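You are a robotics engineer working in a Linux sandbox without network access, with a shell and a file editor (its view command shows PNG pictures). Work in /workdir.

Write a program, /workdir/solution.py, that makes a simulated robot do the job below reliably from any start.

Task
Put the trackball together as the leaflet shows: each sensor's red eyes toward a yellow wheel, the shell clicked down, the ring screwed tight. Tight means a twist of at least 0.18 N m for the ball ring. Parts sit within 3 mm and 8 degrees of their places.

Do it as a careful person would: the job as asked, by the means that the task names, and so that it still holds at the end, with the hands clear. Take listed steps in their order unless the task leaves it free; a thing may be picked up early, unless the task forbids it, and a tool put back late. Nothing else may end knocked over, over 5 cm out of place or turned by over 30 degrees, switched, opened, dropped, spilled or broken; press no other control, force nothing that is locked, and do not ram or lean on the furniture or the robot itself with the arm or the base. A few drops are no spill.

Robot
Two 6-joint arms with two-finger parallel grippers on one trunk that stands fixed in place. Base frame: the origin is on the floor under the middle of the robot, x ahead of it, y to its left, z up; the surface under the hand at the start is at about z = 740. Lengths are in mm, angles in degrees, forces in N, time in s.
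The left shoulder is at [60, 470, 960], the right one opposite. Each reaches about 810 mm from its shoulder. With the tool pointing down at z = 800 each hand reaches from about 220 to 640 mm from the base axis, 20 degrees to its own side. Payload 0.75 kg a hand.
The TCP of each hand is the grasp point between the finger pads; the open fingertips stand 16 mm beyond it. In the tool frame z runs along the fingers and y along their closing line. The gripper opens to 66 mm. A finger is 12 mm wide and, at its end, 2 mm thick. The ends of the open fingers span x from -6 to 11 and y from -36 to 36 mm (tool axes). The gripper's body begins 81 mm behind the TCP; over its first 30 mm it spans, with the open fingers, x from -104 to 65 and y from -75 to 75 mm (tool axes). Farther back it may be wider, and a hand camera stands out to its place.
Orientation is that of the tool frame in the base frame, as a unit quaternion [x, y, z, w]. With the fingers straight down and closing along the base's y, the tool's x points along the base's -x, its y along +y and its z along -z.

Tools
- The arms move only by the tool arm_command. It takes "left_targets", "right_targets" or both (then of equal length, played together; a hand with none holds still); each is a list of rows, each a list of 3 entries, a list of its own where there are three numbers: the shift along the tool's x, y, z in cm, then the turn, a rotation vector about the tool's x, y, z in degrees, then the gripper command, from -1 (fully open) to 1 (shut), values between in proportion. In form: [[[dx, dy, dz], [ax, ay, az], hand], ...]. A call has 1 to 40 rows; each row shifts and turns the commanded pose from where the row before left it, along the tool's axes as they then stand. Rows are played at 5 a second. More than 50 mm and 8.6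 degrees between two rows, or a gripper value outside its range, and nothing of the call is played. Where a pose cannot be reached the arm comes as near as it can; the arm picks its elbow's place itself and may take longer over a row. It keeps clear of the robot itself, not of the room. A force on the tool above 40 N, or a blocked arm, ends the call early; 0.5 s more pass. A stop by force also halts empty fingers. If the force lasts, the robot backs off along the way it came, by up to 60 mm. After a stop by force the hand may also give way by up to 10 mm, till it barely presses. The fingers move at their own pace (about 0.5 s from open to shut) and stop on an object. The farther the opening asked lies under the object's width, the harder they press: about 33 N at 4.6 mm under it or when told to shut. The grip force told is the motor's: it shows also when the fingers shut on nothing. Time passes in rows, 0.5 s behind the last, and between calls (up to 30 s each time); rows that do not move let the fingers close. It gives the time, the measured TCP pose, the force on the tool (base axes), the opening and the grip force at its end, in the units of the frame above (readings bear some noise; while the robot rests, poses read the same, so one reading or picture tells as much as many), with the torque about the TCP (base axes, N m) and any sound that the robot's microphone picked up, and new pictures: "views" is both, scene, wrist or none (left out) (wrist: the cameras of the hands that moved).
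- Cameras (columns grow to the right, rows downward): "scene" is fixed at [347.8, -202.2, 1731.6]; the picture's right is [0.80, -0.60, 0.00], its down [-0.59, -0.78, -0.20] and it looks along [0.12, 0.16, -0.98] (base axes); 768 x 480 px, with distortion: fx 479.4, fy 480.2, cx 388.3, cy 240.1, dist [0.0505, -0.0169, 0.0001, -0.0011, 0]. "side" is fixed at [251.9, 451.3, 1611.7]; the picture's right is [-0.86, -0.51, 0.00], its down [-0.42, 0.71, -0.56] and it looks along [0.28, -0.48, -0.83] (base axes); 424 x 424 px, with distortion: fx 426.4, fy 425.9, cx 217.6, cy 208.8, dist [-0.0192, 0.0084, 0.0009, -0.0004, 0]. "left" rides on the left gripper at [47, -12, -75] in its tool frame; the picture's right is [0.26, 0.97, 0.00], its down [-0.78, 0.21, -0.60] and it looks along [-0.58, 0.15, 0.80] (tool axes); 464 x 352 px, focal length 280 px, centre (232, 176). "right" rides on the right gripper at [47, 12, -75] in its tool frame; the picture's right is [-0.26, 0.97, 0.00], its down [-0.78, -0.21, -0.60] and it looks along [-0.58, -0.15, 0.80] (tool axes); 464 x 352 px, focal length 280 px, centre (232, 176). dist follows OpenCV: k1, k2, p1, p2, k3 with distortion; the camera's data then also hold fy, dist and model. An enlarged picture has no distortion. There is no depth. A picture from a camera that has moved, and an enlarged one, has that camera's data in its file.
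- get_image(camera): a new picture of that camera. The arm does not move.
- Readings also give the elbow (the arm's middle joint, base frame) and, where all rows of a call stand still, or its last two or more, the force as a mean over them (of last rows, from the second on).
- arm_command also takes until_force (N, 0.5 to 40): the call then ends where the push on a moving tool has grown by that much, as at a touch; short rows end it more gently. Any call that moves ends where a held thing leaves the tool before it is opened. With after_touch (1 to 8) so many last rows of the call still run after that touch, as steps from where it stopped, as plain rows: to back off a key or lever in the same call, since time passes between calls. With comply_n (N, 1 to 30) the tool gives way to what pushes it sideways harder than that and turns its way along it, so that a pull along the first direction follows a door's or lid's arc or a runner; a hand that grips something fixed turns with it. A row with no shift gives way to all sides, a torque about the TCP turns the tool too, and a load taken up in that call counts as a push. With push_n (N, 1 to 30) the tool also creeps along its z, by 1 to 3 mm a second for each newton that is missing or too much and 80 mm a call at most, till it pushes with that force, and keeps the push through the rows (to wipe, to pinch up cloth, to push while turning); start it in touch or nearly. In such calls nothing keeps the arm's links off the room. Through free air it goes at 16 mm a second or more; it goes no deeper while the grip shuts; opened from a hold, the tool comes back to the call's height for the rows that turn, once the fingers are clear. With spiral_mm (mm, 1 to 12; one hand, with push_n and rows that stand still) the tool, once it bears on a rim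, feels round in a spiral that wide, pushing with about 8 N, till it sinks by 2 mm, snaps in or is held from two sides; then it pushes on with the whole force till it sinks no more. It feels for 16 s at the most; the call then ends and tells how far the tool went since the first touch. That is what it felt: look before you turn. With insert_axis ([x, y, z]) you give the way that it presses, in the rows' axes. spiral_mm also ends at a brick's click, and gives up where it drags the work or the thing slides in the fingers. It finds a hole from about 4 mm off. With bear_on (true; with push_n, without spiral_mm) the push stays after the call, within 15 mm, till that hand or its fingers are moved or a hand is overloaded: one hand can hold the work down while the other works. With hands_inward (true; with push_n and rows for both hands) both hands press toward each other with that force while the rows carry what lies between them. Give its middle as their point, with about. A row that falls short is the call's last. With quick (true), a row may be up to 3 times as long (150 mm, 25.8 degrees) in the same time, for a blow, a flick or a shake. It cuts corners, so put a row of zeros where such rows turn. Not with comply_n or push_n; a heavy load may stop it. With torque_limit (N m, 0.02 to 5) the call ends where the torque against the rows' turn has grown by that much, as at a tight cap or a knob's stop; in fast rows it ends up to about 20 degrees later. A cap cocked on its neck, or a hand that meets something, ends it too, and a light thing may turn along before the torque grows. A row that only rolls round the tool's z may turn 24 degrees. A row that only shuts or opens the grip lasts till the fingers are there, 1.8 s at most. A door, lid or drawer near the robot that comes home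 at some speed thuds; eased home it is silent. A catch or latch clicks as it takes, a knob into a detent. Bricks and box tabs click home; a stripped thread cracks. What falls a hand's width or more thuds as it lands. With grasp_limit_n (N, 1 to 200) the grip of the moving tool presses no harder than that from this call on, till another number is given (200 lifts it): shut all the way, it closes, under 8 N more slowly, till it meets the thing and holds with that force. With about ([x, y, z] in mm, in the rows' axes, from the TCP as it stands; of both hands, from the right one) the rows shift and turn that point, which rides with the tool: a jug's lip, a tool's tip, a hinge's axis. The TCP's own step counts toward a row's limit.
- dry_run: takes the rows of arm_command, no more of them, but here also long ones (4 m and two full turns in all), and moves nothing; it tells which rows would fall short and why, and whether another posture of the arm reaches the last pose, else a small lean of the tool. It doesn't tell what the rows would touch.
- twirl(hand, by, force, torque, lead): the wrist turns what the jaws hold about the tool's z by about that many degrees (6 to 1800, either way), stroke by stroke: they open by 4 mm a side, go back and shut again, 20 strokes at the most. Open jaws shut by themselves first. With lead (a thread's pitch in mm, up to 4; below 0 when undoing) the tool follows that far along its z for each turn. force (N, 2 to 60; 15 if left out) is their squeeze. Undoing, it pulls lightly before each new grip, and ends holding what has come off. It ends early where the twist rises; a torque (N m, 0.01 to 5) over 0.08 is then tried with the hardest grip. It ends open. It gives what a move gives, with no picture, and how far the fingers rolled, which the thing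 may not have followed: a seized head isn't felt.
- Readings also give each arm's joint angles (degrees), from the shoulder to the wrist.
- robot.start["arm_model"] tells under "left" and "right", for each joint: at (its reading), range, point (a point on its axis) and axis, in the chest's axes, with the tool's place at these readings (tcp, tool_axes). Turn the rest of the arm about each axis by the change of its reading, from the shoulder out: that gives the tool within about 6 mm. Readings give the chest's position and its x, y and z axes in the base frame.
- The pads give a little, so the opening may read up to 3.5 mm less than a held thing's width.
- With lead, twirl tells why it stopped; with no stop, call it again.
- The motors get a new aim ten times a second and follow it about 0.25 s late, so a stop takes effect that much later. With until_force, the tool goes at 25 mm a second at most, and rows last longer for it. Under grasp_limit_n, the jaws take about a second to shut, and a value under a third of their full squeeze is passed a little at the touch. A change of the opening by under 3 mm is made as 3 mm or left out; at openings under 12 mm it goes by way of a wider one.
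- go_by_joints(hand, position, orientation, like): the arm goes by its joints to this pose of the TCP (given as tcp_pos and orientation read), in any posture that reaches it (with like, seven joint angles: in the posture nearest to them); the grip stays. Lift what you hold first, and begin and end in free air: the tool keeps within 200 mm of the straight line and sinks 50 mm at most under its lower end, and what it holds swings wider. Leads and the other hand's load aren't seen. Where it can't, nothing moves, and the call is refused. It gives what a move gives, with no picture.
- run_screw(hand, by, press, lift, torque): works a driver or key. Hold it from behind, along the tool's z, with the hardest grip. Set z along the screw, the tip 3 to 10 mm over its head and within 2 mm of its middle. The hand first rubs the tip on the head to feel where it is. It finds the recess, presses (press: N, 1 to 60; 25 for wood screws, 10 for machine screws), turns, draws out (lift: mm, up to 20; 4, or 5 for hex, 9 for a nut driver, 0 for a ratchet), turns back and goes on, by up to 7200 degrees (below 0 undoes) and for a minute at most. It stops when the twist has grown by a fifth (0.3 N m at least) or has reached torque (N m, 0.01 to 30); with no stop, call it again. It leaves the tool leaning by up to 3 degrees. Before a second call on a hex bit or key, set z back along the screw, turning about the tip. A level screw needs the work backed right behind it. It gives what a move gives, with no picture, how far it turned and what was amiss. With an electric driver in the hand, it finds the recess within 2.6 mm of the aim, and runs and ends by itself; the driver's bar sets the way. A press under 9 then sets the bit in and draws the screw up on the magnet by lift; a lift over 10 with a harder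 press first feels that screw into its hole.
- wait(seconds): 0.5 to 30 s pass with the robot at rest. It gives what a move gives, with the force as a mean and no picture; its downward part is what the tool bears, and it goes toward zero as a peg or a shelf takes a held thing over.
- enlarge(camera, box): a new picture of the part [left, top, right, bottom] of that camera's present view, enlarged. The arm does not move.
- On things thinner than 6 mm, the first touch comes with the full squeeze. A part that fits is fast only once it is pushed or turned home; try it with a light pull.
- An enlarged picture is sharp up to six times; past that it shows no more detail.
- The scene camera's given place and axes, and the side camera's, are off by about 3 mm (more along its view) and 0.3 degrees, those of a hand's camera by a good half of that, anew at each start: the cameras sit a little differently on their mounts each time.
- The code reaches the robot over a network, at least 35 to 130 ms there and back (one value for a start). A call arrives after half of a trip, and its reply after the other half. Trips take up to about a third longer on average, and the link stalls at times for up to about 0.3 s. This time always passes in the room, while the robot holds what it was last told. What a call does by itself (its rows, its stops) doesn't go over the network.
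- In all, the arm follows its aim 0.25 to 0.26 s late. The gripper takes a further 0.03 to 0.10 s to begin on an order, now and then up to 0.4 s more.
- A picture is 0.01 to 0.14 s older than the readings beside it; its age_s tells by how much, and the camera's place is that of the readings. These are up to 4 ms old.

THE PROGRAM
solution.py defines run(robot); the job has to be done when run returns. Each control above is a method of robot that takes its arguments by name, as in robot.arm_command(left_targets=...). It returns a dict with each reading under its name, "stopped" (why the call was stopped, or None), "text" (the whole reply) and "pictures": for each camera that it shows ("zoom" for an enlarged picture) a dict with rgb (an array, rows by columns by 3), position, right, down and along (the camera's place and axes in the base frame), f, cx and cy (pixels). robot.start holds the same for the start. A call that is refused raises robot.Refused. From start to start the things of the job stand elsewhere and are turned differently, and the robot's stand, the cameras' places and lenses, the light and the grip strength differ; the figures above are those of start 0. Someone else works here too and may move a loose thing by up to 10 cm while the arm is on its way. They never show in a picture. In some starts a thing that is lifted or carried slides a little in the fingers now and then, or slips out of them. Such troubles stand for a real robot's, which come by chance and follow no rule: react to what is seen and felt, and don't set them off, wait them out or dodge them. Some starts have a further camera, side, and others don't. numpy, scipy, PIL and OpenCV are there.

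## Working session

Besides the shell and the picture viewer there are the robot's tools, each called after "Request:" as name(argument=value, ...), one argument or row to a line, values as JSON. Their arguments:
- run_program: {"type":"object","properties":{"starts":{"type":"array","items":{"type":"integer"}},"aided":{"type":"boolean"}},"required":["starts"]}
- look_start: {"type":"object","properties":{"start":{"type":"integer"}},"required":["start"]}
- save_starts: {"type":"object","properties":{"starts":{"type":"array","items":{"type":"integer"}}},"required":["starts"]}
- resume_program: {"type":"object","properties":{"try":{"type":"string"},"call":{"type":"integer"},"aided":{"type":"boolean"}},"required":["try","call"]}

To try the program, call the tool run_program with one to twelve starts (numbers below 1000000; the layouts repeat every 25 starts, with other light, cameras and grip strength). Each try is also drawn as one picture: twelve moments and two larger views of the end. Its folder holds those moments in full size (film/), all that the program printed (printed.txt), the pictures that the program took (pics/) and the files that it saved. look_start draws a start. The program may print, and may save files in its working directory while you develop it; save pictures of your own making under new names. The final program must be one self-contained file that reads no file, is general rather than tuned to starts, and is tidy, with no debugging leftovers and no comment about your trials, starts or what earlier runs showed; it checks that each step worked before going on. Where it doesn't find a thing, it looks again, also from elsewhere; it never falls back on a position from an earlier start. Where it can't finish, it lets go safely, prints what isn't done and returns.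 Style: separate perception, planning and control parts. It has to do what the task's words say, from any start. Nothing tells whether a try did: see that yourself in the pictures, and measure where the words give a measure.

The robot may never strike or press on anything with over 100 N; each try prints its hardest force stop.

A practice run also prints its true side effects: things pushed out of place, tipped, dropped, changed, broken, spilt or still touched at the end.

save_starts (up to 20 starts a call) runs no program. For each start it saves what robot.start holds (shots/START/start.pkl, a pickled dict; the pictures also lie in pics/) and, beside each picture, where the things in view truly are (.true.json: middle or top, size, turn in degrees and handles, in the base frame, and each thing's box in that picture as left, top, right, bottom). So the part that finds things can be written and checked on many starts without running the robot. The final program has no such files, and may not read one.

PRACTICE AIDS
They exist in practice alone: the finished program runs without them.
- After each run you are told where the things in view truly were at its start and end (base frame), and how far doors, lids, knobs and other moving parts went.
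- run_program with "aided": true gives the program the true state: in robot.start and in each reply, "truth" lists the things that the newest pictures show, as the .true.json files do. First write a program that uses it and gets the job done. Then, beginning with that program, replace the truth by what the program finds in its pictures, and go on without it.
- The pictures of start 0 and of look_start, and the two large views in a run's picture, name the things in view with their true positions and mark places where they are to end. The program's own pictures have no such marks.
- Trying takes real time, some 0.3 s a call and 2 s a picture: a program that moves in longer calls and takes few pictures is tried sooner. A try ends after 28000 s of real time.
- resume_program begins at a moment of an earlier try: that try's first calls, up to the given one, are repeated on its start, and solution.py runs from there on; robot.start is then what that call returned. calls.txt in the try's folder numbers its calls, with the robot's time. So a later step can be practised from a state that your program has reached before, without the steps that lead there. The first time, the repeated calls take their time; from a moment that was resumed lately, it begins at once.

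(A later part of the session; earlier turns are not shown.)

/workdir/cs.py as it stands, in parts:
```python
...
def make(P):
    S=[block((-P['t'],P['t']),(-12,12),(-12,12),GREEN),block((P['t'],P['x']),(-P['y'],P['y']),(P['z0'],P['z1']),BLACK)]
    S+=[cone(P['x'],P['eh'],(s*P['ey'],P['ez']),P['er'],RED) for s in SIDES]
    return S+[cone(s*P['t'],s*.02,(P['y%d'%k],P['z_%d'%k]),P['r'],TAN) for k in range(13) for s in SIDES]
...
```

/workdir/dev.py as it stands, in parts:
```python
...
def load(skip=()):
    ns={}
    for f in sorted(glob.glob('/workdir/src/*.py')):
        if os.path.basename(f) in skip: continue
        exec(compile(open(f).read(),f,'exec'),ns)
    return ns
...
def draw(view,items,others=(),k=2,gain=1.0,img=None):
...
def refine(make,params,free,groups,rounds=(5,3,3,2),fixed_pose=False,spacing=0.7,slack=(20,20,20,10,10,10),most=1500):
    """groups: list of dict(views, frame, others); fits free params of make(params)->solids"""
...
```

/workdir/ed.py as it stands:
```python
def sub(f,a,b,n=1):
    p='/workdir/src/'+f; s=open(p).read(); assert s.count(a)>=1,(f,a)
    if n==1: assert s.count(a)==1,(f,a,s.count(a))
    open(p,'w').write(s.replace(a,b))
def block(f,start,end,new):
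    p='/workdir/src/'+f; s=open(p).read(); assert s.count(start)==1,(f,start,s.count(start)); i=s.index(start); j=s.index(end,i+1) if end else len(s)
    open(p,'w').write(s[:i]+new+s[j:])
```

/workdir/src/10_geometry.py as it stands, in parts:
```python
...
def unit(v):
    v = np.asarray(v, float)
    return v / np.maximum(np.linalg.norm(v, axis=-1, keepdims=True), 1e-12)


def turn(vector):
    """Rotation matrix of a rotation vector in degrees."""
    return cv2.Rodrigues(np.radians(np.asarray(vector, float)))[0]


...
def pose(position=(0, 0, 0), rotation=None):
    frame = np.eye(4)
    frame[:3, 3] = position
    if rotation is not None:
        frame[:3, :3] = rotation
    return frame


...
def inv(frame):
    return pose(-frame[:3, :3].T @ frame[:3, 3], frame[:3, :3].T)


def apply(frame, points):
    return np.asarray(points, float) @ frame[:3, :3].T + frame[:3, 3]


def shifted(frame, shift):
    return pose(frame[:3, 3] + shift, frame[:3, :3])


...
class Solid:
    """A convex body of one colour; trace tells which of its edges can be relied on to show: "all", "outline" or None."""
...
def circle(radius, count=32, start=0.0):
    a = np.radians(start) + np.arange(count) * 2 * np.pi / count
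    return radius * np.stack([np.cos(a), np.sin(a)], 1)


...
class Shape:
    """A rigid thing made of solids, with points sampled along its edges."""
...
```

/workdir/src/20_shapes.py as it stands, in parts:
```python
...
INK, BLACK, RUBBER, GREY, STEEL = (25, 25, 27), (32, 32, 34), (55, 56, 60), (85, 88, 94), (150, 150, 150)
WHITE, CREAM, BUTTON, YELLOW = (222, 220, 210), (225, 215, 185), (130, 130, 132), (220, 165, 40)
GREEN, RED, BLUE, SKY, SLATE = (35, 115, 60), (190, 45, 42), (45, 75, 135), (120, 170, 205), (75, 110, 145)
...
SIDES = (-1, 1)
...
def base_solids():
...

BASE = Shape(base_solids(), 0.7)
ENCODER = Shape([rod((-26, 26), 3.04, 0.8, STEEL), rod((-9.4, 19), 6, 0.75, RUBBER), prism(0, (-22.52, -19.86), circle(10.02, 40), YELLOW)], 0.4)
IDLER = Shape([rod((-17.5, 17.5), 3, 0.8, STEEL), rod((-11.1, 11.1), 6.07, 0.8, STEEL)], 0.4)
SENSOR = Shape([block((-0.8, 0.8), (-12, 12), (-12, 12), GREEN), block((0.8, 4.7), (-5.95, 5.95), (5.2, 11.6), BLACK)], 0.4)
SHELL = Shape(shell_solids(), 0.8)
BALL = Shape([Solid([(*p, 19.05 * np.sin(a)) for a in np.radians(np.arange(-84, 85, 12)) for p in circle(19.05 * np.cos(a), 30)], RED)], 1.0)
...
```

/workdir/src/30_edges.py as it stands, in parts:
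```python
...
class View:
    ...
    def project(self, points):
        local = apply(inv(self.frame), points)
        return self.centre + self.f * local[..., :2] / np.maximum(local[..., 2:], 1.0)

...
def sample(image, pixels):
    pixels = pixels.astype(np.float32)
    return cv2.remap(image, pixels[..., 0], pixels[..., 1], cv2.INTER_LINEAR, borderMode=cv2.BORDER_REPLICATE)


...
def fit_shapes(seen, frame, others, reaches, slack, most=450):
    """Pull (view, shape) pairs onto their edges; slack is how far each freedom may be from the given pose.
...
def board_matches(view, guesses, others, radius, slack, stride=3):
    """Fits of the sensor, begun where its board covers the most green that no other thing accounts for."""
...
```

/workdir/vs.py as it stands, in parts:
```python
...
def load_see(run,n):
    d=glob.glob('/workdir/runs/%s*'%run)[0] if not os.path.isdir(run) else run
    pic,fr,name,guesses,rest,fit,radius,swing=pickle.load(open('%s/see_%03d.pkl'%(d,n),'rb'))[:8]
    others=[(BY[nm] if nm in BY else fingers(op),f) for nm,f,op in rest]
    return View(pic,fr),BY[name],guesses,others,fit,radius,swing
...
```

```bash
cd /workdir; cat src/50_grips.py src/52_lanes.py; cat vs.py; cat dev.py | head -80; cat ts.py; cat vm.py
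```

```text
# ----------------------------------------------------------------------------- planning: grips

class Handling:
    """How a kind of thing is gripped and seated. Grips and turns are lists of (cost, pose in the thing's frame).

    Turns leave the thing as good as it was; twists are turns that it makes by itself as the fingers close.
    The fingertips are clear of it at clear mm over their grip. It is let go drop mm over its seat, after being
    lined up entry mm higher.
    """

    def __init__(self, width, openings, grips, turns=None, twists=None, clear=12.0, entry=10.5, drop=0.0):
        self.width, self.openings, self.grips = width, openings, sorted(grips, key=cost_of)
        self.turns = turns or [(0.0, np.eye(4))]
        self.twists = twists or self.turns
        self.clear, self.entry, self.drop = clear, entry, drop

    def holds(self, opening):
        return self.width - 4.0 < opening < self.width + 1.2


def cost_of(option):
    return option[0]


def either_way(*sizes):
    return [0] + [side * size for size in sizes for side in SIDES]


def grips_at(point, depth, spins, pitches, cost=0.0, frame=np.eye(4)):
    """Grips from above with the fingertips so deep beyond a point, pitched about their closing line."""
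    return [(cost + 0.7 * abs(pitch), frame @ pose(point, turn(Z * spin) @ turn(Y * pitch) @ DOWN) @ pose(Z * depth))
            for spin in spins for pitch in pitches]


def roller_grips(middle, shifts):
    return [grip for shift, depth in itertools.product(shifts, (4.0, 2.5))
            for grip in grips_at((middle + shift, 0, 0), depth, (0, 180), either_way(12, 24), abs(shift) + 7 * (4 - depth))]


def endwise(length):
    grips = [grip for shift in either_way(2.5) for grip in grips_at((0, shift, 0), 2.5, (90, 270), (0,), 2 * abs(shift))]
    return Handling(length, (length + 13, length + 8), grips, rolls(either_way(12, 24, 36)))


def rolls(angles, spins=(0,)):
    return [(0.6 * abs(roll), pose(rotation=turn(Z * spin) @ turn(X * roll))) for roll in angles for spin in spins]


def free(frames):
    return [(0.0, frame) for frame in frames]


def handles(width, places, spins, depths):
    """Parts of the base, each given by a seat and a place along it, by which the base can be dragged."""
    grips = [grip for (seat, x), depth in itertools.product(places, depths)
             for grip in grips_at((x, 0, -depth), 0.0, spins, either_way(10, 18, 24, 30, 36), 3 * (depths[0] - depth), seat)]
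    return Handling(width, (width + 13, width + 9), grips)


HANDLINGS = {
    ENCODER: Handling(12.0, (24, 20, 17), roller_grips(4.75, either_way(5)), rolls(either_way(10, 20, 30, 40))),
    IDLER: Handling(12.0, (24, 20, 17), roller_grips(0, (0,)), rolls(either_way(10, 20, 30, 40), (0, 180))),
    SENSOR: Handling(24.0, (36, 32), grips_at((0, 0, 5), 4.0, (0, 180), either_way(8, 16, 24, 32)),
                     twists=rolls(either_way(5, 10)), clear=13.0, entry=11.5),
    SHELL: Handling(45.4, (58, 54), grips_at((0, NECK, 27.2), 0.0, range(0, 360, 30), (0,))
                    + grips_at((0, NECK, 27.9), 0.0, range(0, 360, 30), either_way(8, 15)[1:]), clear=8.0, entry=8.0),
    BALL: Handling(38.1, (54, 47), grips_at((0, 0, 0), 4.0, (0,), (0,)), free(turned(range(0, 360, 30), either_way(12, 24, 36))),
                   clear=14.0, entry=8.5, drop=14.5),
    RING: Handling(53.2, (66, 61), grips_at((0, 0, 3), 0.0, (0,), either_way(12, 24)), free(turned(range(0, 360, 20))),
                   clear=10.0, entry=6.0),
}
HANDLES = [handles(12.7, [(IDLER_SEAT, -16.3), (IDLER_SEAT, 16.3)] + [(seat, 24.8) for seat in ENCODER_SEATS], (0, 180), (6, 3)),
           handles(7.65, [(IDLER_SEAT, -16.3), (IDLER_SEAT, 16.3)] + [(seat, 24.8) for seat in ENCODER_SEATS], (90, 270), (6, 3)),
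           handles(40.2, [(IDLER_SEAT, 0.0)], (90, 270), (6, 3)),
           handles(30.2, [(seat, -0.5) for seat in SENSOR_SEATS], (0, 180), (8.5,))]
BY_THE_WHEEL = Handling(20.0, (32, 27), grips_at((-21.2, 0, 0), 4.0, (0, 180), either_way(12, 24)), rolls(either_way(10, 20, 30)), clear=16.0)
MAKESHIFTS = {ENCODER: [endwise(52.0), BY_THE_WHEEL], IDLER: [endwise(35.0)]}
RESTS_ON_THE_TABLE = (ENCODER, IDLER, SHELL, RING)
DETOUR = 70.0

Stance = collections.namedtuple("Stance", "cost hand opening")
Pick = collections.namedtuple("Pick", "cost arm thing handling grip offset opening progress")


def above(hand, height):
    """The hand drawn back upward in the plane of its fingers."""
    return shifted(hand, unit(Z - hand[2, 1] * hand[:3, 1]) * height)


def best_stance(arm, options, handling, bodies, limit=np.inf):
    """The cheapest of the (cost, hand) options that is in reach and leaves room for the fingers, or None."""
    best = None
    strained = [(cost + 0.3 * angle(hand[:3, 2], -Z) + arm.chain.stretch(hand), hand) for cost, hand in options]
    for cost, hand in sorted(strained, key=cost_of):
        if cost >= limit:
            break
        if not arm.chain.works_at(hand, above(hand, 35)) or room(above(hand, 1.5), handling.width, bodies)[0] < -0.5:
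            continue
        for rank, opening in enumerate(handling.openings):
            tips, body = np.min([room(above(hand, height), opening, bodies) for height in (1.5, 10)], 0)
            total = cost + 6 * rank + 4 * max(0, 3.5 - tips) ** 2 + max(0, 20 - body)
            if tips > -0.8 and body > 5 and total < limit:
                best, limit = Stance(total, hand, opening), total
    return best


def plan_seating(arm, goal, grip, bodies, limit=np.inf, keenness=0.0):
    """How to stand the hand to let go of a part, held in this grip, at its goal; keenness is against turning the hand."""
    handling, now = HANDLINGS[goal.shape], arm.hand
    hands = [(2 * cost, shifted(goal.frame, Z * handling.drop) @ spin @ grip) for cost, spin in handling.turns]
    return best_stance(arm, [(cost + keenness * gap(now, hand)[1], hand) for cost, hand in hands], handling, bodies, limit)


def plan_pick(arm, thing, handling, bodies, onward, dislike):
    """The cheapest way to take a thing, or None.

    onward(grip, limit) gives the cost of going on with a grip and how far, from 0 to 1, that gets the thing;
    dislike(hand) gives a further cost of the hand's pose.
    """
    best, limit = None, np.inf
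    for cost, grip in handling.grips:
        hands = [(extra, thing.frame @ twist @ grip) for extra, twist in handling.twists]
        stance = best_stance(arm, [(extra + dislike(hand), hand) for extra, hand in hands], handling, bodies, limit - cost)
        if stance is not None:
            further, progress = onward(grip, limit - cost - stance.cost)
            if cost + stance.cost + further < limit:
                limit = cost + stance.cost + further
                best = Pick(limit, arm, thing, handling, grip, inv(thing.frame) @ stance.hand, stance.opening, progress)
    return best


def plan_fetch(arm, part, bench, seat, dislike):
    """How to take a part for a seat, if need be by way of a free spot on the table; with no seat, only for that spot."""
    bodies = bench.bodies(part)
    detour = DETOUR if part.shape in RESTS_ON_THE_TABLE else np.inf

    def onward(grip, limit):
        stance = seat and plan_seating(arm, bench.part_in(seat), grip, bodies, min(limit, detour))
        return (stance.cost, 1) if stance else (detour, 0)

    picks = [plan_pick(arm, part, HANDLINGS[part.shape], bodies, onward, dislike)]
    if not (picks[0] and picks[0].cost < detour):
        picks += [plan_pick(arm, part, makeshift, bodies, lambda grip, limit: (detour + 10, 0), dislike)
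                  for makeshift in MAKESHIFTS.get(part.shape, ())]
    return cheapest(picks)


def plan_glimpse(arm, thing):
    """A grip that heeds no other thing, from over which the thing can be looked at."""
    return plan_pick(arm, thing, HANDLINGS[thing.shape], [], lambda grip, limit: (0.0, 0), lambda hand: 0.0)


def cheapest(plans):
    return min(filter(None, plans), key=cost_of, default=None)


def plan_screw_grip(arm, bench, height):
    """The hand, turned as it is now, with its last joint's axis on the neck's and the fingertips at that height."""
    axes = inv(bench.base.frame)[:3, :3] @ arm.hand[:3, :3]
    return bench.base.frame @ pose((0, NECK, height), turn_between(axes[:, 2], -Z) @ axes) @ pose(X * TIP[0, 3])
# ----------------------------------------------------------------------------- planning: ways and spots on the table

WORK_SPOT = np.array([295.0, 35.0, TABLE])
BASE_RIM = np.r_[grid((-55, 55), (-67, -67), 0, 6.0), grid((-55, 55), (67, 67), 0, 6.0),
                 grid((-55, -55), (-67, 67), 0, 6.0), grid((55, 55), (-67, 67), 0, 6.0)]


class Floor:
    """How far each point of the table lies from the nearest body and from the table's near edge."""

    def __init__(self, bodies):
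        bare = np.ones((np.ptp(TABLE_XS), np.ptp(TABLE_YS)), np.uint8)
        bare[0] = 0
        for shape, frame in bodies:
            cv2.fillConvexPoly(bare, cv2.convexHull(self.cells(apply(frame, shape.corners))[:, ::-1].copy()), 0)
        self.distance = cv2.distanceTransform(bare, cv2.DIST_L2, 5)

    @staticmethod
    def cells(points):
        return (points[..., :2] - (TABLE_XS[0], TABLE_YS[0])).round().astype(np.int32)

    def clearance(self, points):
        cells = np.clip(self.cells(points), 0, np.array(self.distance.shape) - 1)
        return self.distance[cells[..., 0], cells[..., 1]]


def plan_lane(bench):
    """Shifts, 20 mm or so apart, that slide the base past the other things to where both arms reach all of it."""
    floor, rim = Floor([thing.body for thing in bench.things]), apply(bench.base.frame, BASE_RIM)
    lanes = []
    for aside in grid((-10, 10), (-20, 20), 0, 15.0):
        goal = (WORK_SPOT + aside - bench.neck) * [1, 1, 0]
        count = int(np.linalg.norm(goal) / 20) + 2
        shares = np.arange(1, count + 1) / count
        for corner, swerve in itertools.product((0.15, 0.35, 0.6), either_way(10, 20, 35, 50, 70)):
            lane = np.outer(shares, goal) + np.outer(np.interp(shares, (0, corner, 1), (0, swerve, 0)), unit(np.cross(Z, goal)))
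            clearance = floor.clearance(rim + lane[:, None]).min(1)
            lanes.append((np.linalg.norm(aside) + 0.5 * abs(swerve) / np.sqrt(corner) + (np.maximum(16 - clearance, 0) ** 2).sum(), lane))
    return min(lanes, key=cost_of)[1]


def in_the_way(bench, lane):
    """The rollers that the base would run into along a lane."""
    rim = apply(bench.base.frame, BASE_RIM)
    rollers = bench.loose(ENCODER) + bench.loose(IDLER)
    floors = [Floor([roller.body]) for roller in rollers]
    return [roller for roller, floor in zip(rollers, floors)
            if floor.clearance(rim + lane[:, None]).min() < min(3.0, floor.clearance(rim).min() - 1)]


def plan_drag(arm, bench, lane, dislike):
    """How to take hold of the base so that the arm can follow all of the lane, or else a good part of it."""
    def onward(grip, limit):
        start = bench.base.frame @ grip
        for progress in (1.0, 0.6, 0.35):
            middle, end = (shifted(start, lane[int(share * progress * (len(lane) - 1))]) for share in (0.5, 1))
            if arm.chain.works_at(start, middle, end, above(end, 35)) and room(end, 26, [])[1] > 10:
                return 50 * (1 - progress), progress
        return np.inf, 0

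    return cheapest(plan_pick(arm, bench.base, handle, bench.bodies(), onward, dislike) for handle in HANDLES)


def plan_laying_down(arm, bench):
    """How to stand the hand so that its load lies, as level as may be, on a free spot of the table; or None."""
    shape, hold = arm.load.body
    size = np.linalg.norm(shape.corners[:, :2], axis=1).max()
    places = grid((220, 440), (arm.sign * 170, arm.sign * 400), TABLE, 10.0)
    cramp = np.maximum(size + 30 - Floor(bench.bodies()).clearance(places), 0)
    place = places[np.argmin(10 * cramp + np.linalg.norm(places[:, :2] - (300, arm.sign * 240), axis=1))]
    righting = turn_of(turn_between(inv(hold)[:3, 2], -Z))
    options = []
    for yaw, share in itertools.product(range(0, 360, 30), (0, 0.35, 0.7, 1)):
        lying = pose(place, turn(Z * yaw) @ turn(share * righting))
        lying = shifted(lying, Z * (TABLE + 2 - apply(lying, shape.corners)[:, 2].min()))
        options.append((2 * share * np.linalg.norm(righting), lying @ inv(hold)))
    return best_stance(arm, options, arm.handling, bench.bodies())
from lab import *
BY={v[0]:k for k,v in KINDS.items()}
def load_see(run,n):
    d=glob.glob('/workdir/runs/%s*'%run)[0] if not os.path.isdir(run) else run
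    pic,fr,name,guesses,rest,fit,radius,swing=pickle.load(open('%s/see_%03d.pkl'%(d,n),'rb'))[:8]
    others=[(BY[nm] if nm in BY else fingers(op),f) for nm,f,op in rest]
    return View(pic,fr),BY[name],guesses,others,fit,radius,swing
if __name__=='__main__':
    run=sys.argv[1]; ims=[]
    for n in map(int,sys.argv[2:]):
        v,sh,g,o,fit,r,sw=load_see(run,n)
        im=draw(v,[(sh,fit)],o,k=1.2,gain=1.3)
        cv2.putText(im,'%d'%n,(5,22),0,0.8,(0,255,255),2); ims.append(im)
    cols=min(3,len(ims)); 
    while len(ims)%cols: ims.append(np.zeros_like(ims[0]))
    cv2.imwrite('v/see.jpg',np.vstack([np.hstack(ims[i:i+cols]) for i in range(0,len(ims),cols)]))
# dev helper: exec the source parts into one namespace
import glob,pickle,sys,json,os
def load(skip=()):
    ns={}
    for f in sorted(glob.glob('/workdir/src/*.py')):
        if os.path.basename(f) in skip: continue
        exec(compile(open(f).read(),f,'exec'),ns)
    return ns
NS=load(); globals().update(NS)
np.set_printoptions(suppress=True,precision=2,linewidth=200)
from mont import mont
def draw(view,items,others=(),k=2,gain=1.0,img=None):
    im=view.rgb[...,::-1] if img is None else img
    if gain!=1: im=(255*(im/255.)**(1/gain)).astype(np.uint8)
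    im=cv2.resize(im,None,fx=k,fy=k,interpolation=cv2.INTER_CUBIC)
    for shape,frame in items:
        o=Outline(view,shape,frame,others,most=3000)
        if len(o.index)==0: continue
        m=np.abs(o.crossings(frame,3)[0]).min(1)
        for p,mm,st in zip(o.locate(frame)[0],m,o.step):
            c=(0,255,0) if abs(mm)<1 else (0,0,255)
            cv2.circle(im,tuple(int(x) for x in np.round(((p+.5)*k-.5)*16)),12,c,-1,cv2.LINE_AA,4)
    return im
def refine(make,params,free,groups,rounds=(5,3,3,2),fixed_pose=False,spacing=0.7,slack=(20,20,20,10,10,10),most=1500):
    """groups: list of dict(views, frame, others); fits free params of make(params)->solids"""
    P=dict(params)
    for reach in rounds:
        sh=Shape(make(P),spacing)
        # derivative of sample points by nearest corners
        D=[]
        for n in free:
            Q=dict(P); Q[n]+=1e-3; s2=make(Q); d=[]
            for a,b in zip(sh.solids,s2):
                if not a.trace: continue
                dc=(b.corners-a.corners)/1e-3
                for e0,e1 in a.ends:
                    i0=np.abs(a.corners-e0).sum(1).argmin(); i1=np.abs(a.corners-e1).sum(1).argmin()
                    c=max(1,int(np.linalg.norm(e1-e0)/spacing)); t=((np.arange(c)+.5)/c)[:,None]
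                    d.append(dc[i0]*(1-t)+dc[i1]*t)
            D.append(np.concatenate(d))
        D=np.array(D); x=np.zeros(len(free))
        for g in groups:
            g['o']=[o for o in (Outline(v,sh,g['frame'],g.get('others',()),most) for v in g['views']) if len(o.index)>5]
            for o in g['o']:
                o.offs,o.wts=o.crossings(g['frame'],reach); o.pix,o.nrm=o.locate(g['frame'])
        N=len(free)+6*len(groups)
        for width in np.geomspace(1.3*reach,max(.45*reach,1.2),8):
            H=np.eye(N)*0.05; b=np.zeros(N); tot=[]
            H[:len(free),:len(free)]+=np.eye(len(free))*1.0
            for gi,g in enumerate(groups):
                sl=np.r_[np.arange(len(free)),len(free)+6*gi+np.arange(6)]
                H[sl[-6:],sl[-6:]]+=4/np.square(np.array(g.get('slack',slack),float))
                for o in g['o']:
                    pts=o.points+np.einsum('k,knj->nj',x,D[:,o.index])
                    m=((o.view.project(apply(g['frame'],pts))-o.pix)*o.nrm).sum(1)[:,None]-o.offs; k=np.abs(m).argmin(1); m=m[np.arange(len(m)),k]
                    w=o.wts[np.arange(len(m)),k]*np.maximum(1-(m/width)**2,0)**2
                    Jp=o.jacobian(g['frame']); Jx=np.einsum('nj,knj->nk',Jp[:,:3]@g['frame'][:3,:3],D[:,o.index])
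                    Jm=np.c_[Jx,Jp]; H[np.ix_(sl,sl)]+=Jm.T@(Jm*w[:,None]); b[sl]-=Jm.T@(w*m); tot.append(np.abs(m)<1)
            s=np.linalg.solve(H,b); x+=s[:len(free)]
            for gi,g in enumerate(groups):
                d=s[len(free)+6*gi:][:6]; g['frame']=pose(g['frame'][:3,3]+d[:3],turn(d[3:])@g['frame'][:3,:3])
        for n,v in zip(free,x): P[n]+=v
        print('reach',reach,'inl',np.concatenate(tot).mean().round(3))
    sd=np.sqrt(np.diag(np.linalg.inv(H)))
    print(', '.join('%s=%.2f(%.2f)'%(n,P[n],e) for n,e in zip(free,sd)))
    return P
from vs import *
ALL=pickle.load(open('sensor_looks.pkl','rb'))
def loc(view,guesses,others,radius,tilt):
    slack=(0.6*radius,)*3+(tilt,tilt,3+0.4*radius)
    return max([(f.score+0.5*likeness(view,SENSOR,f.frame,others),f) for f in board_matches(view,guesses,others,radius,slack)],key=lambda o:o[0])
def one(a):
    r,n,rad,s=a
    v,sh,g,o,fit,radius,_=load_see(r,n)
    held=rad=='r5'; t0=time.time()
    if held: G=[g[0]@pose(Z*8)@pose(rotation=turn(Y*l))@pose(-Z*8) for l in range(-30,31,2)]; tilt=3
    elif rad=='r18': G=[level(g[0])@x for x in turned((-5,0,5,175,180,185))]; tilt=1.5
    else: G=[level(g[0])]; tilt=1.5
    t,f=loc(v,G,o,radius,tilt)
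    return a,0,f.score,t-f.score,rel(fit,f.frame),'',f.frame,time.time()-t0,fmt(f.frame)
if __name__=='__main__':
    L=[a for a in ALL if a[2] in sys.argv[1].split(',') and a[1]<75]
    R=list(map(one,L)); pickle.dump(R,open('ts.pkl','wb'))
    R.sort(key=lambda x:x[1]+x[2]); print(len(R),np.mean([x[7] for x in R]),np.percentile([x[2] for x in R],[5,25,50]))
    for x in R[:12]: print(x[0][0][-8:],x[0][1:],'%.2f l%.2f'%(x[2],2*x[3]),x[4],x[8])
    ims=[]
    for x in R[:12]:
        v,sh,g,o,fit,radius,_=load_see(*x[0][:2]); im=draw(v,[(SENSOR,x[6])],o,k=0.9,gain=1.3); cv2.putText(im,'%s:%d'%(x[0][0].split('start')[-1],x[0][1]),(5,22),0,0.7,(0,255,255),2); ims.append(im)
    cv2.imwrite('v/see.jpg',np.vstack([np.hstack(ims[i:i+4]) for i in range(0,12,4)]))
# several runs' looks: python vm.py 041_start105:48 041_start108:42 ...
from vs import *
ims=[]
for a in sys.argv[1:]:
    run,ns=a.split(':')
    for n in map(int,ns.split(',')):
        v,sh,g,o,fit,r,sw=load_see(run,n)
        im=draw(v,[(sh,fit)],o,k=0.9,gain=1.3)
        cv2.putText(im,'%s:%d'%(run.split('start')[-1],n),(5,22),0,0.7,(0,255,255),2); ims.append(im)
cols=min(4,len(ims))
while len(ims)%cols: ims.append(np.zeros_like(ims[0]))
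cv2.imwrite('v/see.jpg',np.vstack([np.hstack(ims[i:i+cols]) for i in range(0,len(ims),cols)]))
```

```bash
cd /workdir; export OMP_NUM_THREADS=1 OPENBLAS_NUM_THREADS=1; cat > cs2.py <<'E'
from cs import *
P=pickle.load(open('cs.pkl','rb'))
R=pickle.load(open('ts.pkl','rb')); print(len(R)); S=Shape(make(P),.4); G=[]
for x in R:
    v,sh,g,o,fit,radius,_=load_see(*x[0][:2])
    eye=apply(inv(x[6]),v.frame[:3,3])
    if eye[0]<0 or x[2]<.55: continue
    best=None
    for l in range(-8,9,4):
      for d in (-2,0,2):
        F=x[6]@pose(Z*12)@pose(rotation=turn(Y*l))@pose(-Z*12); F=shifted(F,d*unit(F[:3,3]-v.frame[:3,3]))
        f=fit_shapes([(v,S)],F,o,(4,3),(3,3,3,3,3,3),900)
        if best is None or f.score>best.score: best=f
    G.append(dict(views=[v],frame=best.frame,others=o,s=best.score,x=x))
    if len(G)>=24: break
print(np.round([g['s'] for g in G],2))
pickle.dump([(g['x'][0],g['frame'],g['s']) for g in G],open('front.pkl','wb'))
ims=[draw(g['views'][0],[(S,g['frame'])],g['others'],k=1.3,gain=1.5) for g in G[::max(1,len(G)//6)][:6]]
cv2.imwrite('v/see.jpg',np.vstack([np.hstack(ims[:3]),np.hstack(ims[3:])]))
E
time python cs2.py
```

```text
79
[0.68 0.79 0.71 0.66 0.75 0.8  0.75 0.68 0.77 0.67 0.77 0.77 0.69 0.68 0.67 0.69 0.62 0.72 0.76 0.75 0.6  0.61 0.72 0.77]
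real	0m7.028s
user	0m6.898s
sys	0m0.108s
```

View /workdir/v/see.jpg

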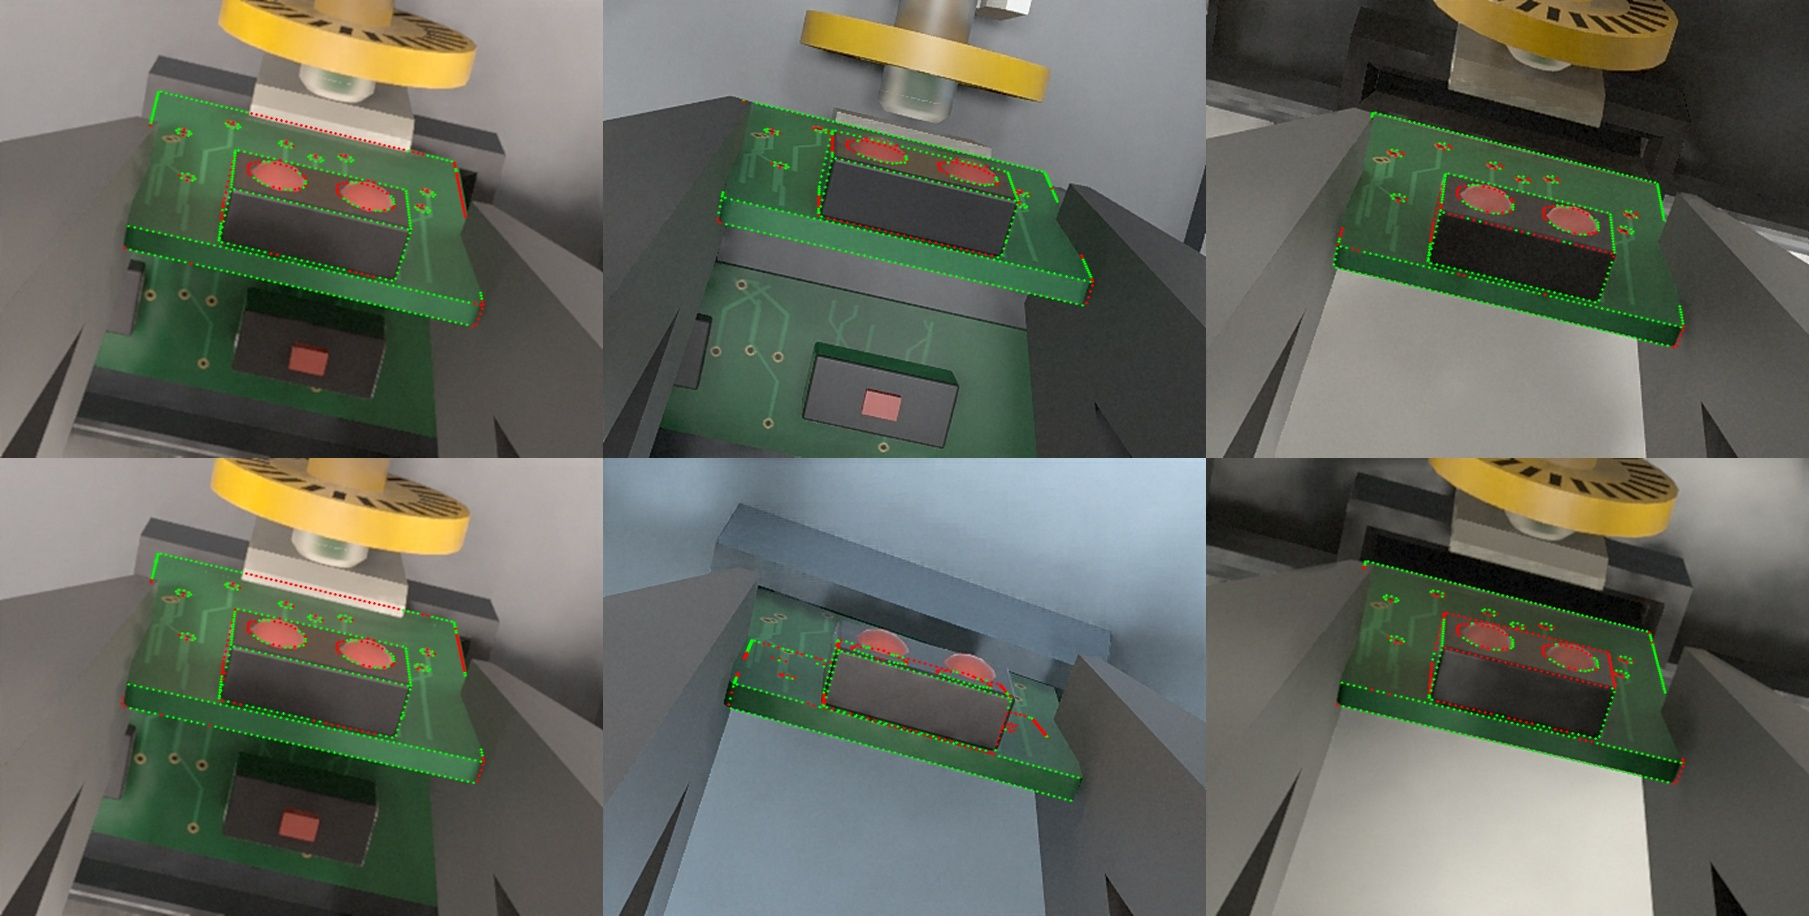

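```bash
cd /workdir; export OMP_NUM_THREADS=1 OPENBLAS_NUM_THREADS=1; cat > cs3.py <<'E'
from cs import *
P=pickle.load(open('cs.pkl','rb')); G=[]
for a,F,s in pickle.load(open('front.pkl','rb')):
    if s<.66: continue
    v,sh,g,o,fit,radius,_=load_see(*a[:2]); G.append(dict(views=[v],frame=F,others=o))
P['er']=1.8
Q=refine(make,P,['x','y','z0','z1','eh','ey','ez','er','t'],G,rounds=(4,3,3),spacing=.4)
S=Shape(make(Q),.4)
# rectified front face
ims=[]
for g in G[:8]:
    v=g['views'][0]; ys,zs=np.meshgrid(np.arange(-13,13,.06),np.arange(13,-13,-.06))
    pts=np.stack([np.full(ys.shape,.8),ys,zs],-1); im=sample(v.rgb,v.project(apply(g['frame'],pts)))[...,::-1].copy()
    im=(255*(im/255.)**.7).astype(np.uint8)
    for k in range(13): cv2.circle(im,(int((Q['y%d'%k]+13)/.06),int((13-Q['z_%d'%k])/.06)),3,(0,0,255),-1)
    ims.append(im)
cv2.imwrite('v/see.jpg',np.vstack([np.hstack(ims[:4]),np.hstack(ims[4:])]))
pickle.dump(Q,open('cs3.pkl','wb'))
E
time python cs3.py
```

```text
reach 4 inl 0.763
reach 3 inl 0.746
reach 3 inl 0.748
x=4.56(0.01), y=5.88(0.00), z0=5.05(0.02), z1=11.29(0.01), eh=0.40(0.98), ey=3.00(0.01), ez=7.75(0.03), er=2.07(0.01), t=0.80(0.00)
real	0m1.529s
user	0m1.413s
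sys	0m0.103s
```

View /workdir/v/see.jpg

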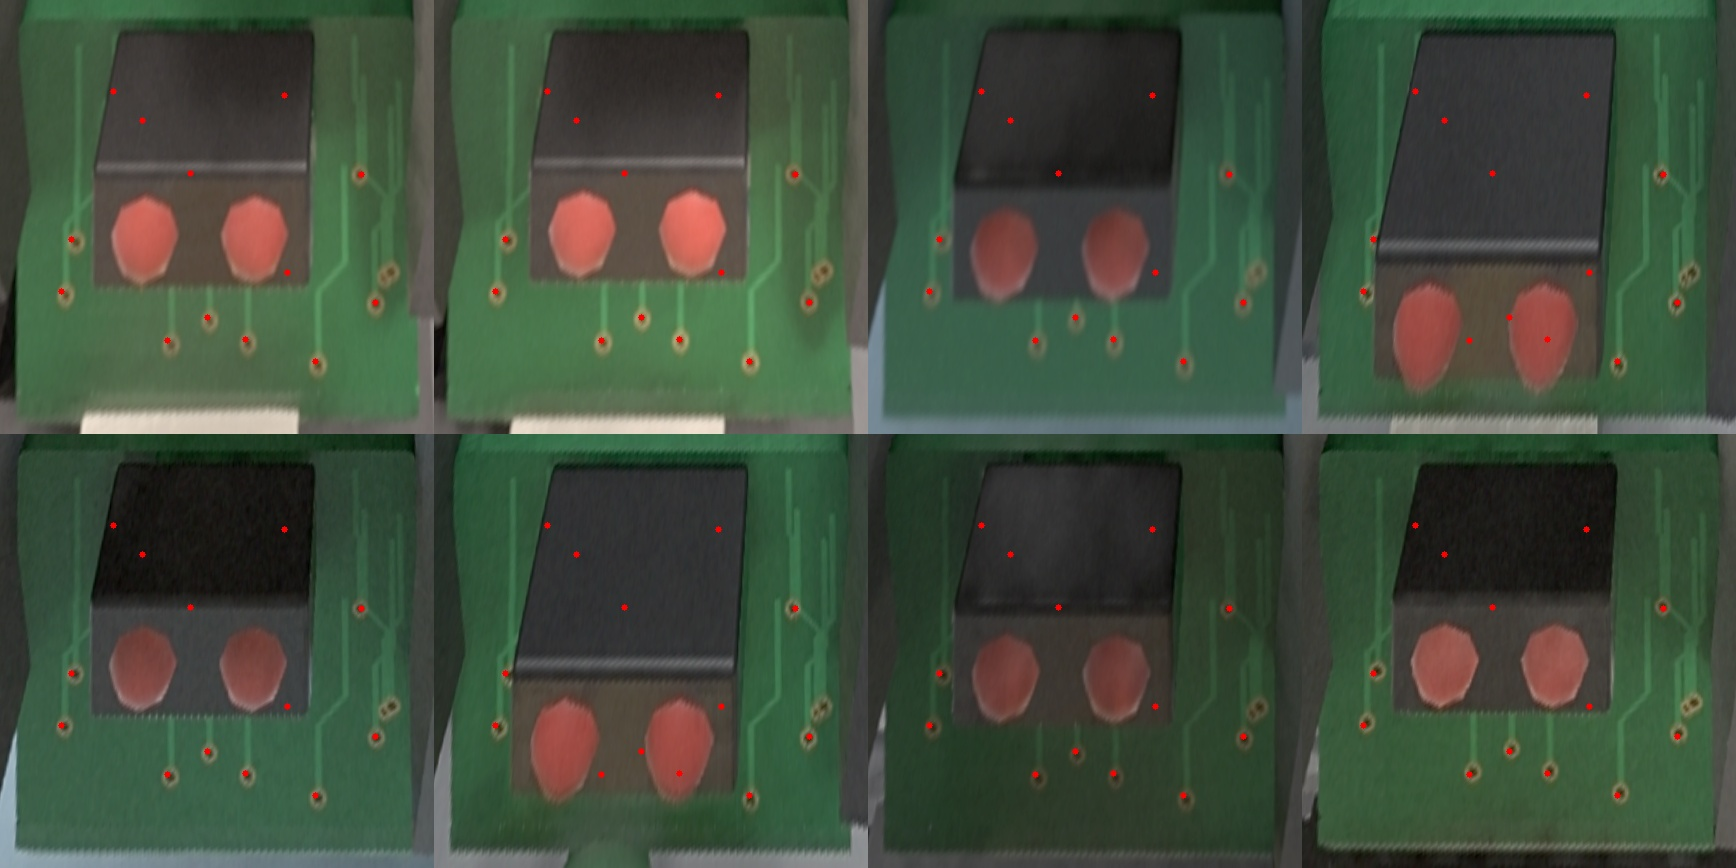

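```bash
cd /workdir; export OMP_NUM_THREADS=1 OPENBLAS_NUM_THREADS=1; python - <<'E'
from ed import *
sub('20_shapes.py','''SENSOR = Shape([block((-0.8, 0.8), (-12, 12), (-12, 12), GREEN), block((0.8, 4.7), (-5.95, 5.95), (5.2, 11.6), BLACK)], 0.4)
''','''SENSOR = Shape(sensor_solids(), 0.4)
''')
sub('20_shapes.py','''BASE = Shape(base_solids(), 0.7)''','''def sensor_solids():
    """The board with its solder pads on both faces, and the block with the two eyes, which look along x."""
    def dot(x, height, middle, radius, colour):
        return Solid([(x, *point) for point in circle(radius, 8) + middle] + [(x + height, *middle)], colour)

    pads = [(-6.18, 7.51), (-4.44, 5.74), (4.1, 7.27), (-1.57, 2.6), (8.66, 2.55), (-8.62, -1.45), (-9.25, -4.55),
            (4.28, -3.32), (-0.53, -6.08), (-2.88, -7.5), (1.75, -7.43), (5.97, -8.74), (9.5, -5.15)]
    solids = [block((-0.8, 0.8), (-12, 12), (-12, 12), GREEN), block((0.8, 4.6), (-5.9, 5.9), (5.05, 11.3), BLACK)]
    solids += [dot(4.6, 0.4, (s * 3.0, 7.8), 2.05, RED) for s in SIDES]
    return solids + [dot(s * 0.8, s * 0.02, pad, 0.59, TAN) for s in SIDES for pad in pads]


BASE = Shape(base_solids(), 0.7)''')
sub('20_shapes.py','''WHITE, CREAM, BUTTON, YELLOW = (222, 220, 210), (225, 215, 185), (130, 130, 132), (220, 165, 40)''','''WHITE, CREAM, BUTTON, YELLOW, TAN = (222, 220, 210), (225, 215, 185), (130, 130, 132), (220, 165, 40), (200, 170, 110)''')
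E
cat > ts2.py <<'E'
from vs import *
ALL=pickle.load(open('sensor_looks.pkl','rb'))
def loc(view,guesses,others,radius,tilt,mode):
    slack=(0.6*radius,)*3+(tilt,tilt,3+0.4*radius)
    fits=board_matches(view,guesses,others,radius,slack)
    b=max(fits,key=lambda f:f.score); ray=unit(b.frame[:3,3]-view.frame[:3,3])
    if mode==1:
        fits+=[fit_shapes([(view,SENSOR)],shifted(b.frame,ray*d),others,(3,3,3),(2,2,2,2,2,2)) for d in (-3,-1.5,0,1.5,3)]
    if mode==2:
        fits+=[fit_shapes([(view,SENSOR)],shifted(b.frame@pose(Z*12,turn(Y*l))@pose(-Z*12),ray*d),others,(4,3),(3,3,3,3,3,3)) for d in (-2,0,2) for l in (-6,-3,0,3,6)]
    return max(fits,key=lambda f:f.count if mode==2 else f.score)
L=[a for a in ALL if a[2]=='r5' and a[1]<75]
D={a:load_see(*a[:2]) for a in L}
for mode in (0,1,2):
    prev=None; diffs=[]; ys=[]; sc=[]; t0=time.time()
    for a in L:
        v,sh,g,o,fit,radius,_=D[a]
        if (a[0][-3:],a[1]) in (('103',58),('103',66),('103',69),('103',72),('108',47)): continue
        G=[g[0]@pose(Z*8)@pose(rotation=turn(Y*l))@pose(-Z*8) for l in range(-30,31,2)]
        f=loc(v,G,o,radius,3,mode); H=inv(o[0][1])@f.frame; p=apply(H,(0,0,-12)); ys.append(apply(H,(0,0,6))[1]); sc.append(f.score)
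        if prev and prev[0][0]==a[0] and a[1]-prev[0][1] in (2,3,4): diffs.append(p-prev[1]); 
        if mode==2 and prev and prev[0][0]==a[0] and a[1]-prev[0][1] in (2,3,4) and abs(diffs[-1][0])>.6: print(a[0][-3:],prev[0][1],a[1],diffs[-1],round(f.score,2),round(prev[2],2))
        prev=(a,p,f.score)
    diffs=np.array(diffs); print(mode,len(diffs),'median abs',np.median(np.abs(diffs),0),'rms',np.sqrt((diffs**2).mean(0)),'y',np.mean(ys).round(2),np.std(ys).round(2),'score',np.mean(sc).round(3),'t',round((time.time()-t0)/len(L),2))
E
time python ts2.py
```

```text
0 44 median abs [0.11 0.04 0.14] rms [0.32 0.21 0.79] y 0.04 0.1 score 0.804 t 0.24
1 44 median abs [0.13 0.06 0.25] rms [0.32 0.15 0.93] y 0.05 0.1 score 0.816 t 0.34
103 49 52 [-0.7   0.    1.33] 0.69 0.77
107 53 56 [ 1.13 -0.3  -0.74] 0.79 0.62
2 44 median abs [0.11 0.04 0.14] rms [0.27 0.11 0.8 ] y 0.04 0.1 score 0.815 t 0.5
real	1m26.139s
user	1m21.270s
sys	0m4.814s
```

```bash
cd /workdir; ls runs | tr '\n' ' ' | cut -c1-3000; echo; grep -h -i "left the tool\|slip" runs/0[34]*/printed.txt | cut -c1-160 | sort | uniq -c | sort -rn | head; grep -c "left the tool" runs/0[34]*/printed.txt | grep -v ":0"; cat rl.py
```

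```text
003_start0 004_start0 005_start0 006_start20 007_start20 008_start20 009_start20 010_start20 011_start20 012_start20 013_start20 014_start20 015_start20 016_start20 017_start20 018_start20 019_start20 020_start20 021_start20 022_start20 023_start20 024_start20 025_start20 026_start20 027_start20 028_start20 028_start3 029_start3 030_start0 031_start1 031_start10 031_start11 031_start12 031_start2 031_start3 031_start4 031_start5 031_start6 031_start7 031_start8 031_start9 032_start13 032_start14 032_start15 032_start16 032_start17 032_start18 032_start19 032_start20 032_start21 032_start22 032_start23 032_start24 033_start20 034_start20 035_start20 036_start20 037_start20 038_start2 039_start101 039_start104 039_start109 039_start110 040_start1 041_start100 041_start103 041_start105 041_start107 041_start108 041_start111 041_start113 041_start117 041_start118 041_start119 041_start122 041_start126 042_start0 043_start0 

      2 Setback: the right arm was stopped in row 12 (right hand): the held thing left the tool; the commanded pose is now the measured one.
      1 Setback: the right arm was stopped in row 5 (right hand): the held thing left the tool; the commanded pose is now the measured one.
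      1 Setback: the right arm was stopped in row 4 (right hand): the held thing left the tool; the commanded pose is now the measured one.
      1 Setback: the left arm was stopped in row 5 (left hand): the held thing left the tool; the commanded pose is now the measured one.
      1 Setback: the left arm was stopped in row 4 (left hand): the held thing left the tool; the commanded pose is now the measured one.
      1 Setback: the left arm was stopped in row 1 (left hand): the held thing left the tool; the commanded pose is now the measured one.
runs/039_start109/printed.txt:2
runs/041_start105/printed.txt:1
runs/041_start113/printed.txt:2
runs/041_start122/printed.txt:2
# digest of runs: python rl.py 041
import sys,glob,re
for d in sorted(glob.glob('/workdir/runs/%s*'%sys.argv[1]),key=lambda d:int(d.split('start')[1])):
    L=open(d+'/printed.txt').read().splitlines(); t=0; out=[]; last=''
    for i,l in enumerate(L):
        m=re.match(r' *(\d+) ',l)
        if m: t=int(m.group(1))
        if re.match(r' *\d+ (pick|seat|lay|stroke)',l): last=' '.join(l.split()[1:4])
        if l.startswith(('Setback','Not done','Traceback')) or 'Error' in l: out.append('  %d [%s] %s'%(t,last,l[:130]))
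        if ' lay down' in l: out.append('  %d %s'%(t,last))
        if ' down (' in l and 'ball' not in last and float(l.split('(')[1].split()[2])>3.2: out.append('  %d [%s] blocked %s'%(t,last,l[l.index('('):]))
        if 'SOUND' in l and 'snap' not in l: out.append('  %d [%s] %s'%(t,last,l[l.index('SOUND'):]))
    tw=[l.split('twist')[1].split()[0] for l in L if ' twist ' in l][-3:]; idle=[l.split('idle')[1].split()[0] for l in L if ' idle ' in l]
    print(d.split('/')[-1],t,'s',L[-1][:30],'idle',idle,'twist',tw); print('\n'.join(out[:int(sys.argv[2]) if len(sys.argv)>2 else 10]))
```

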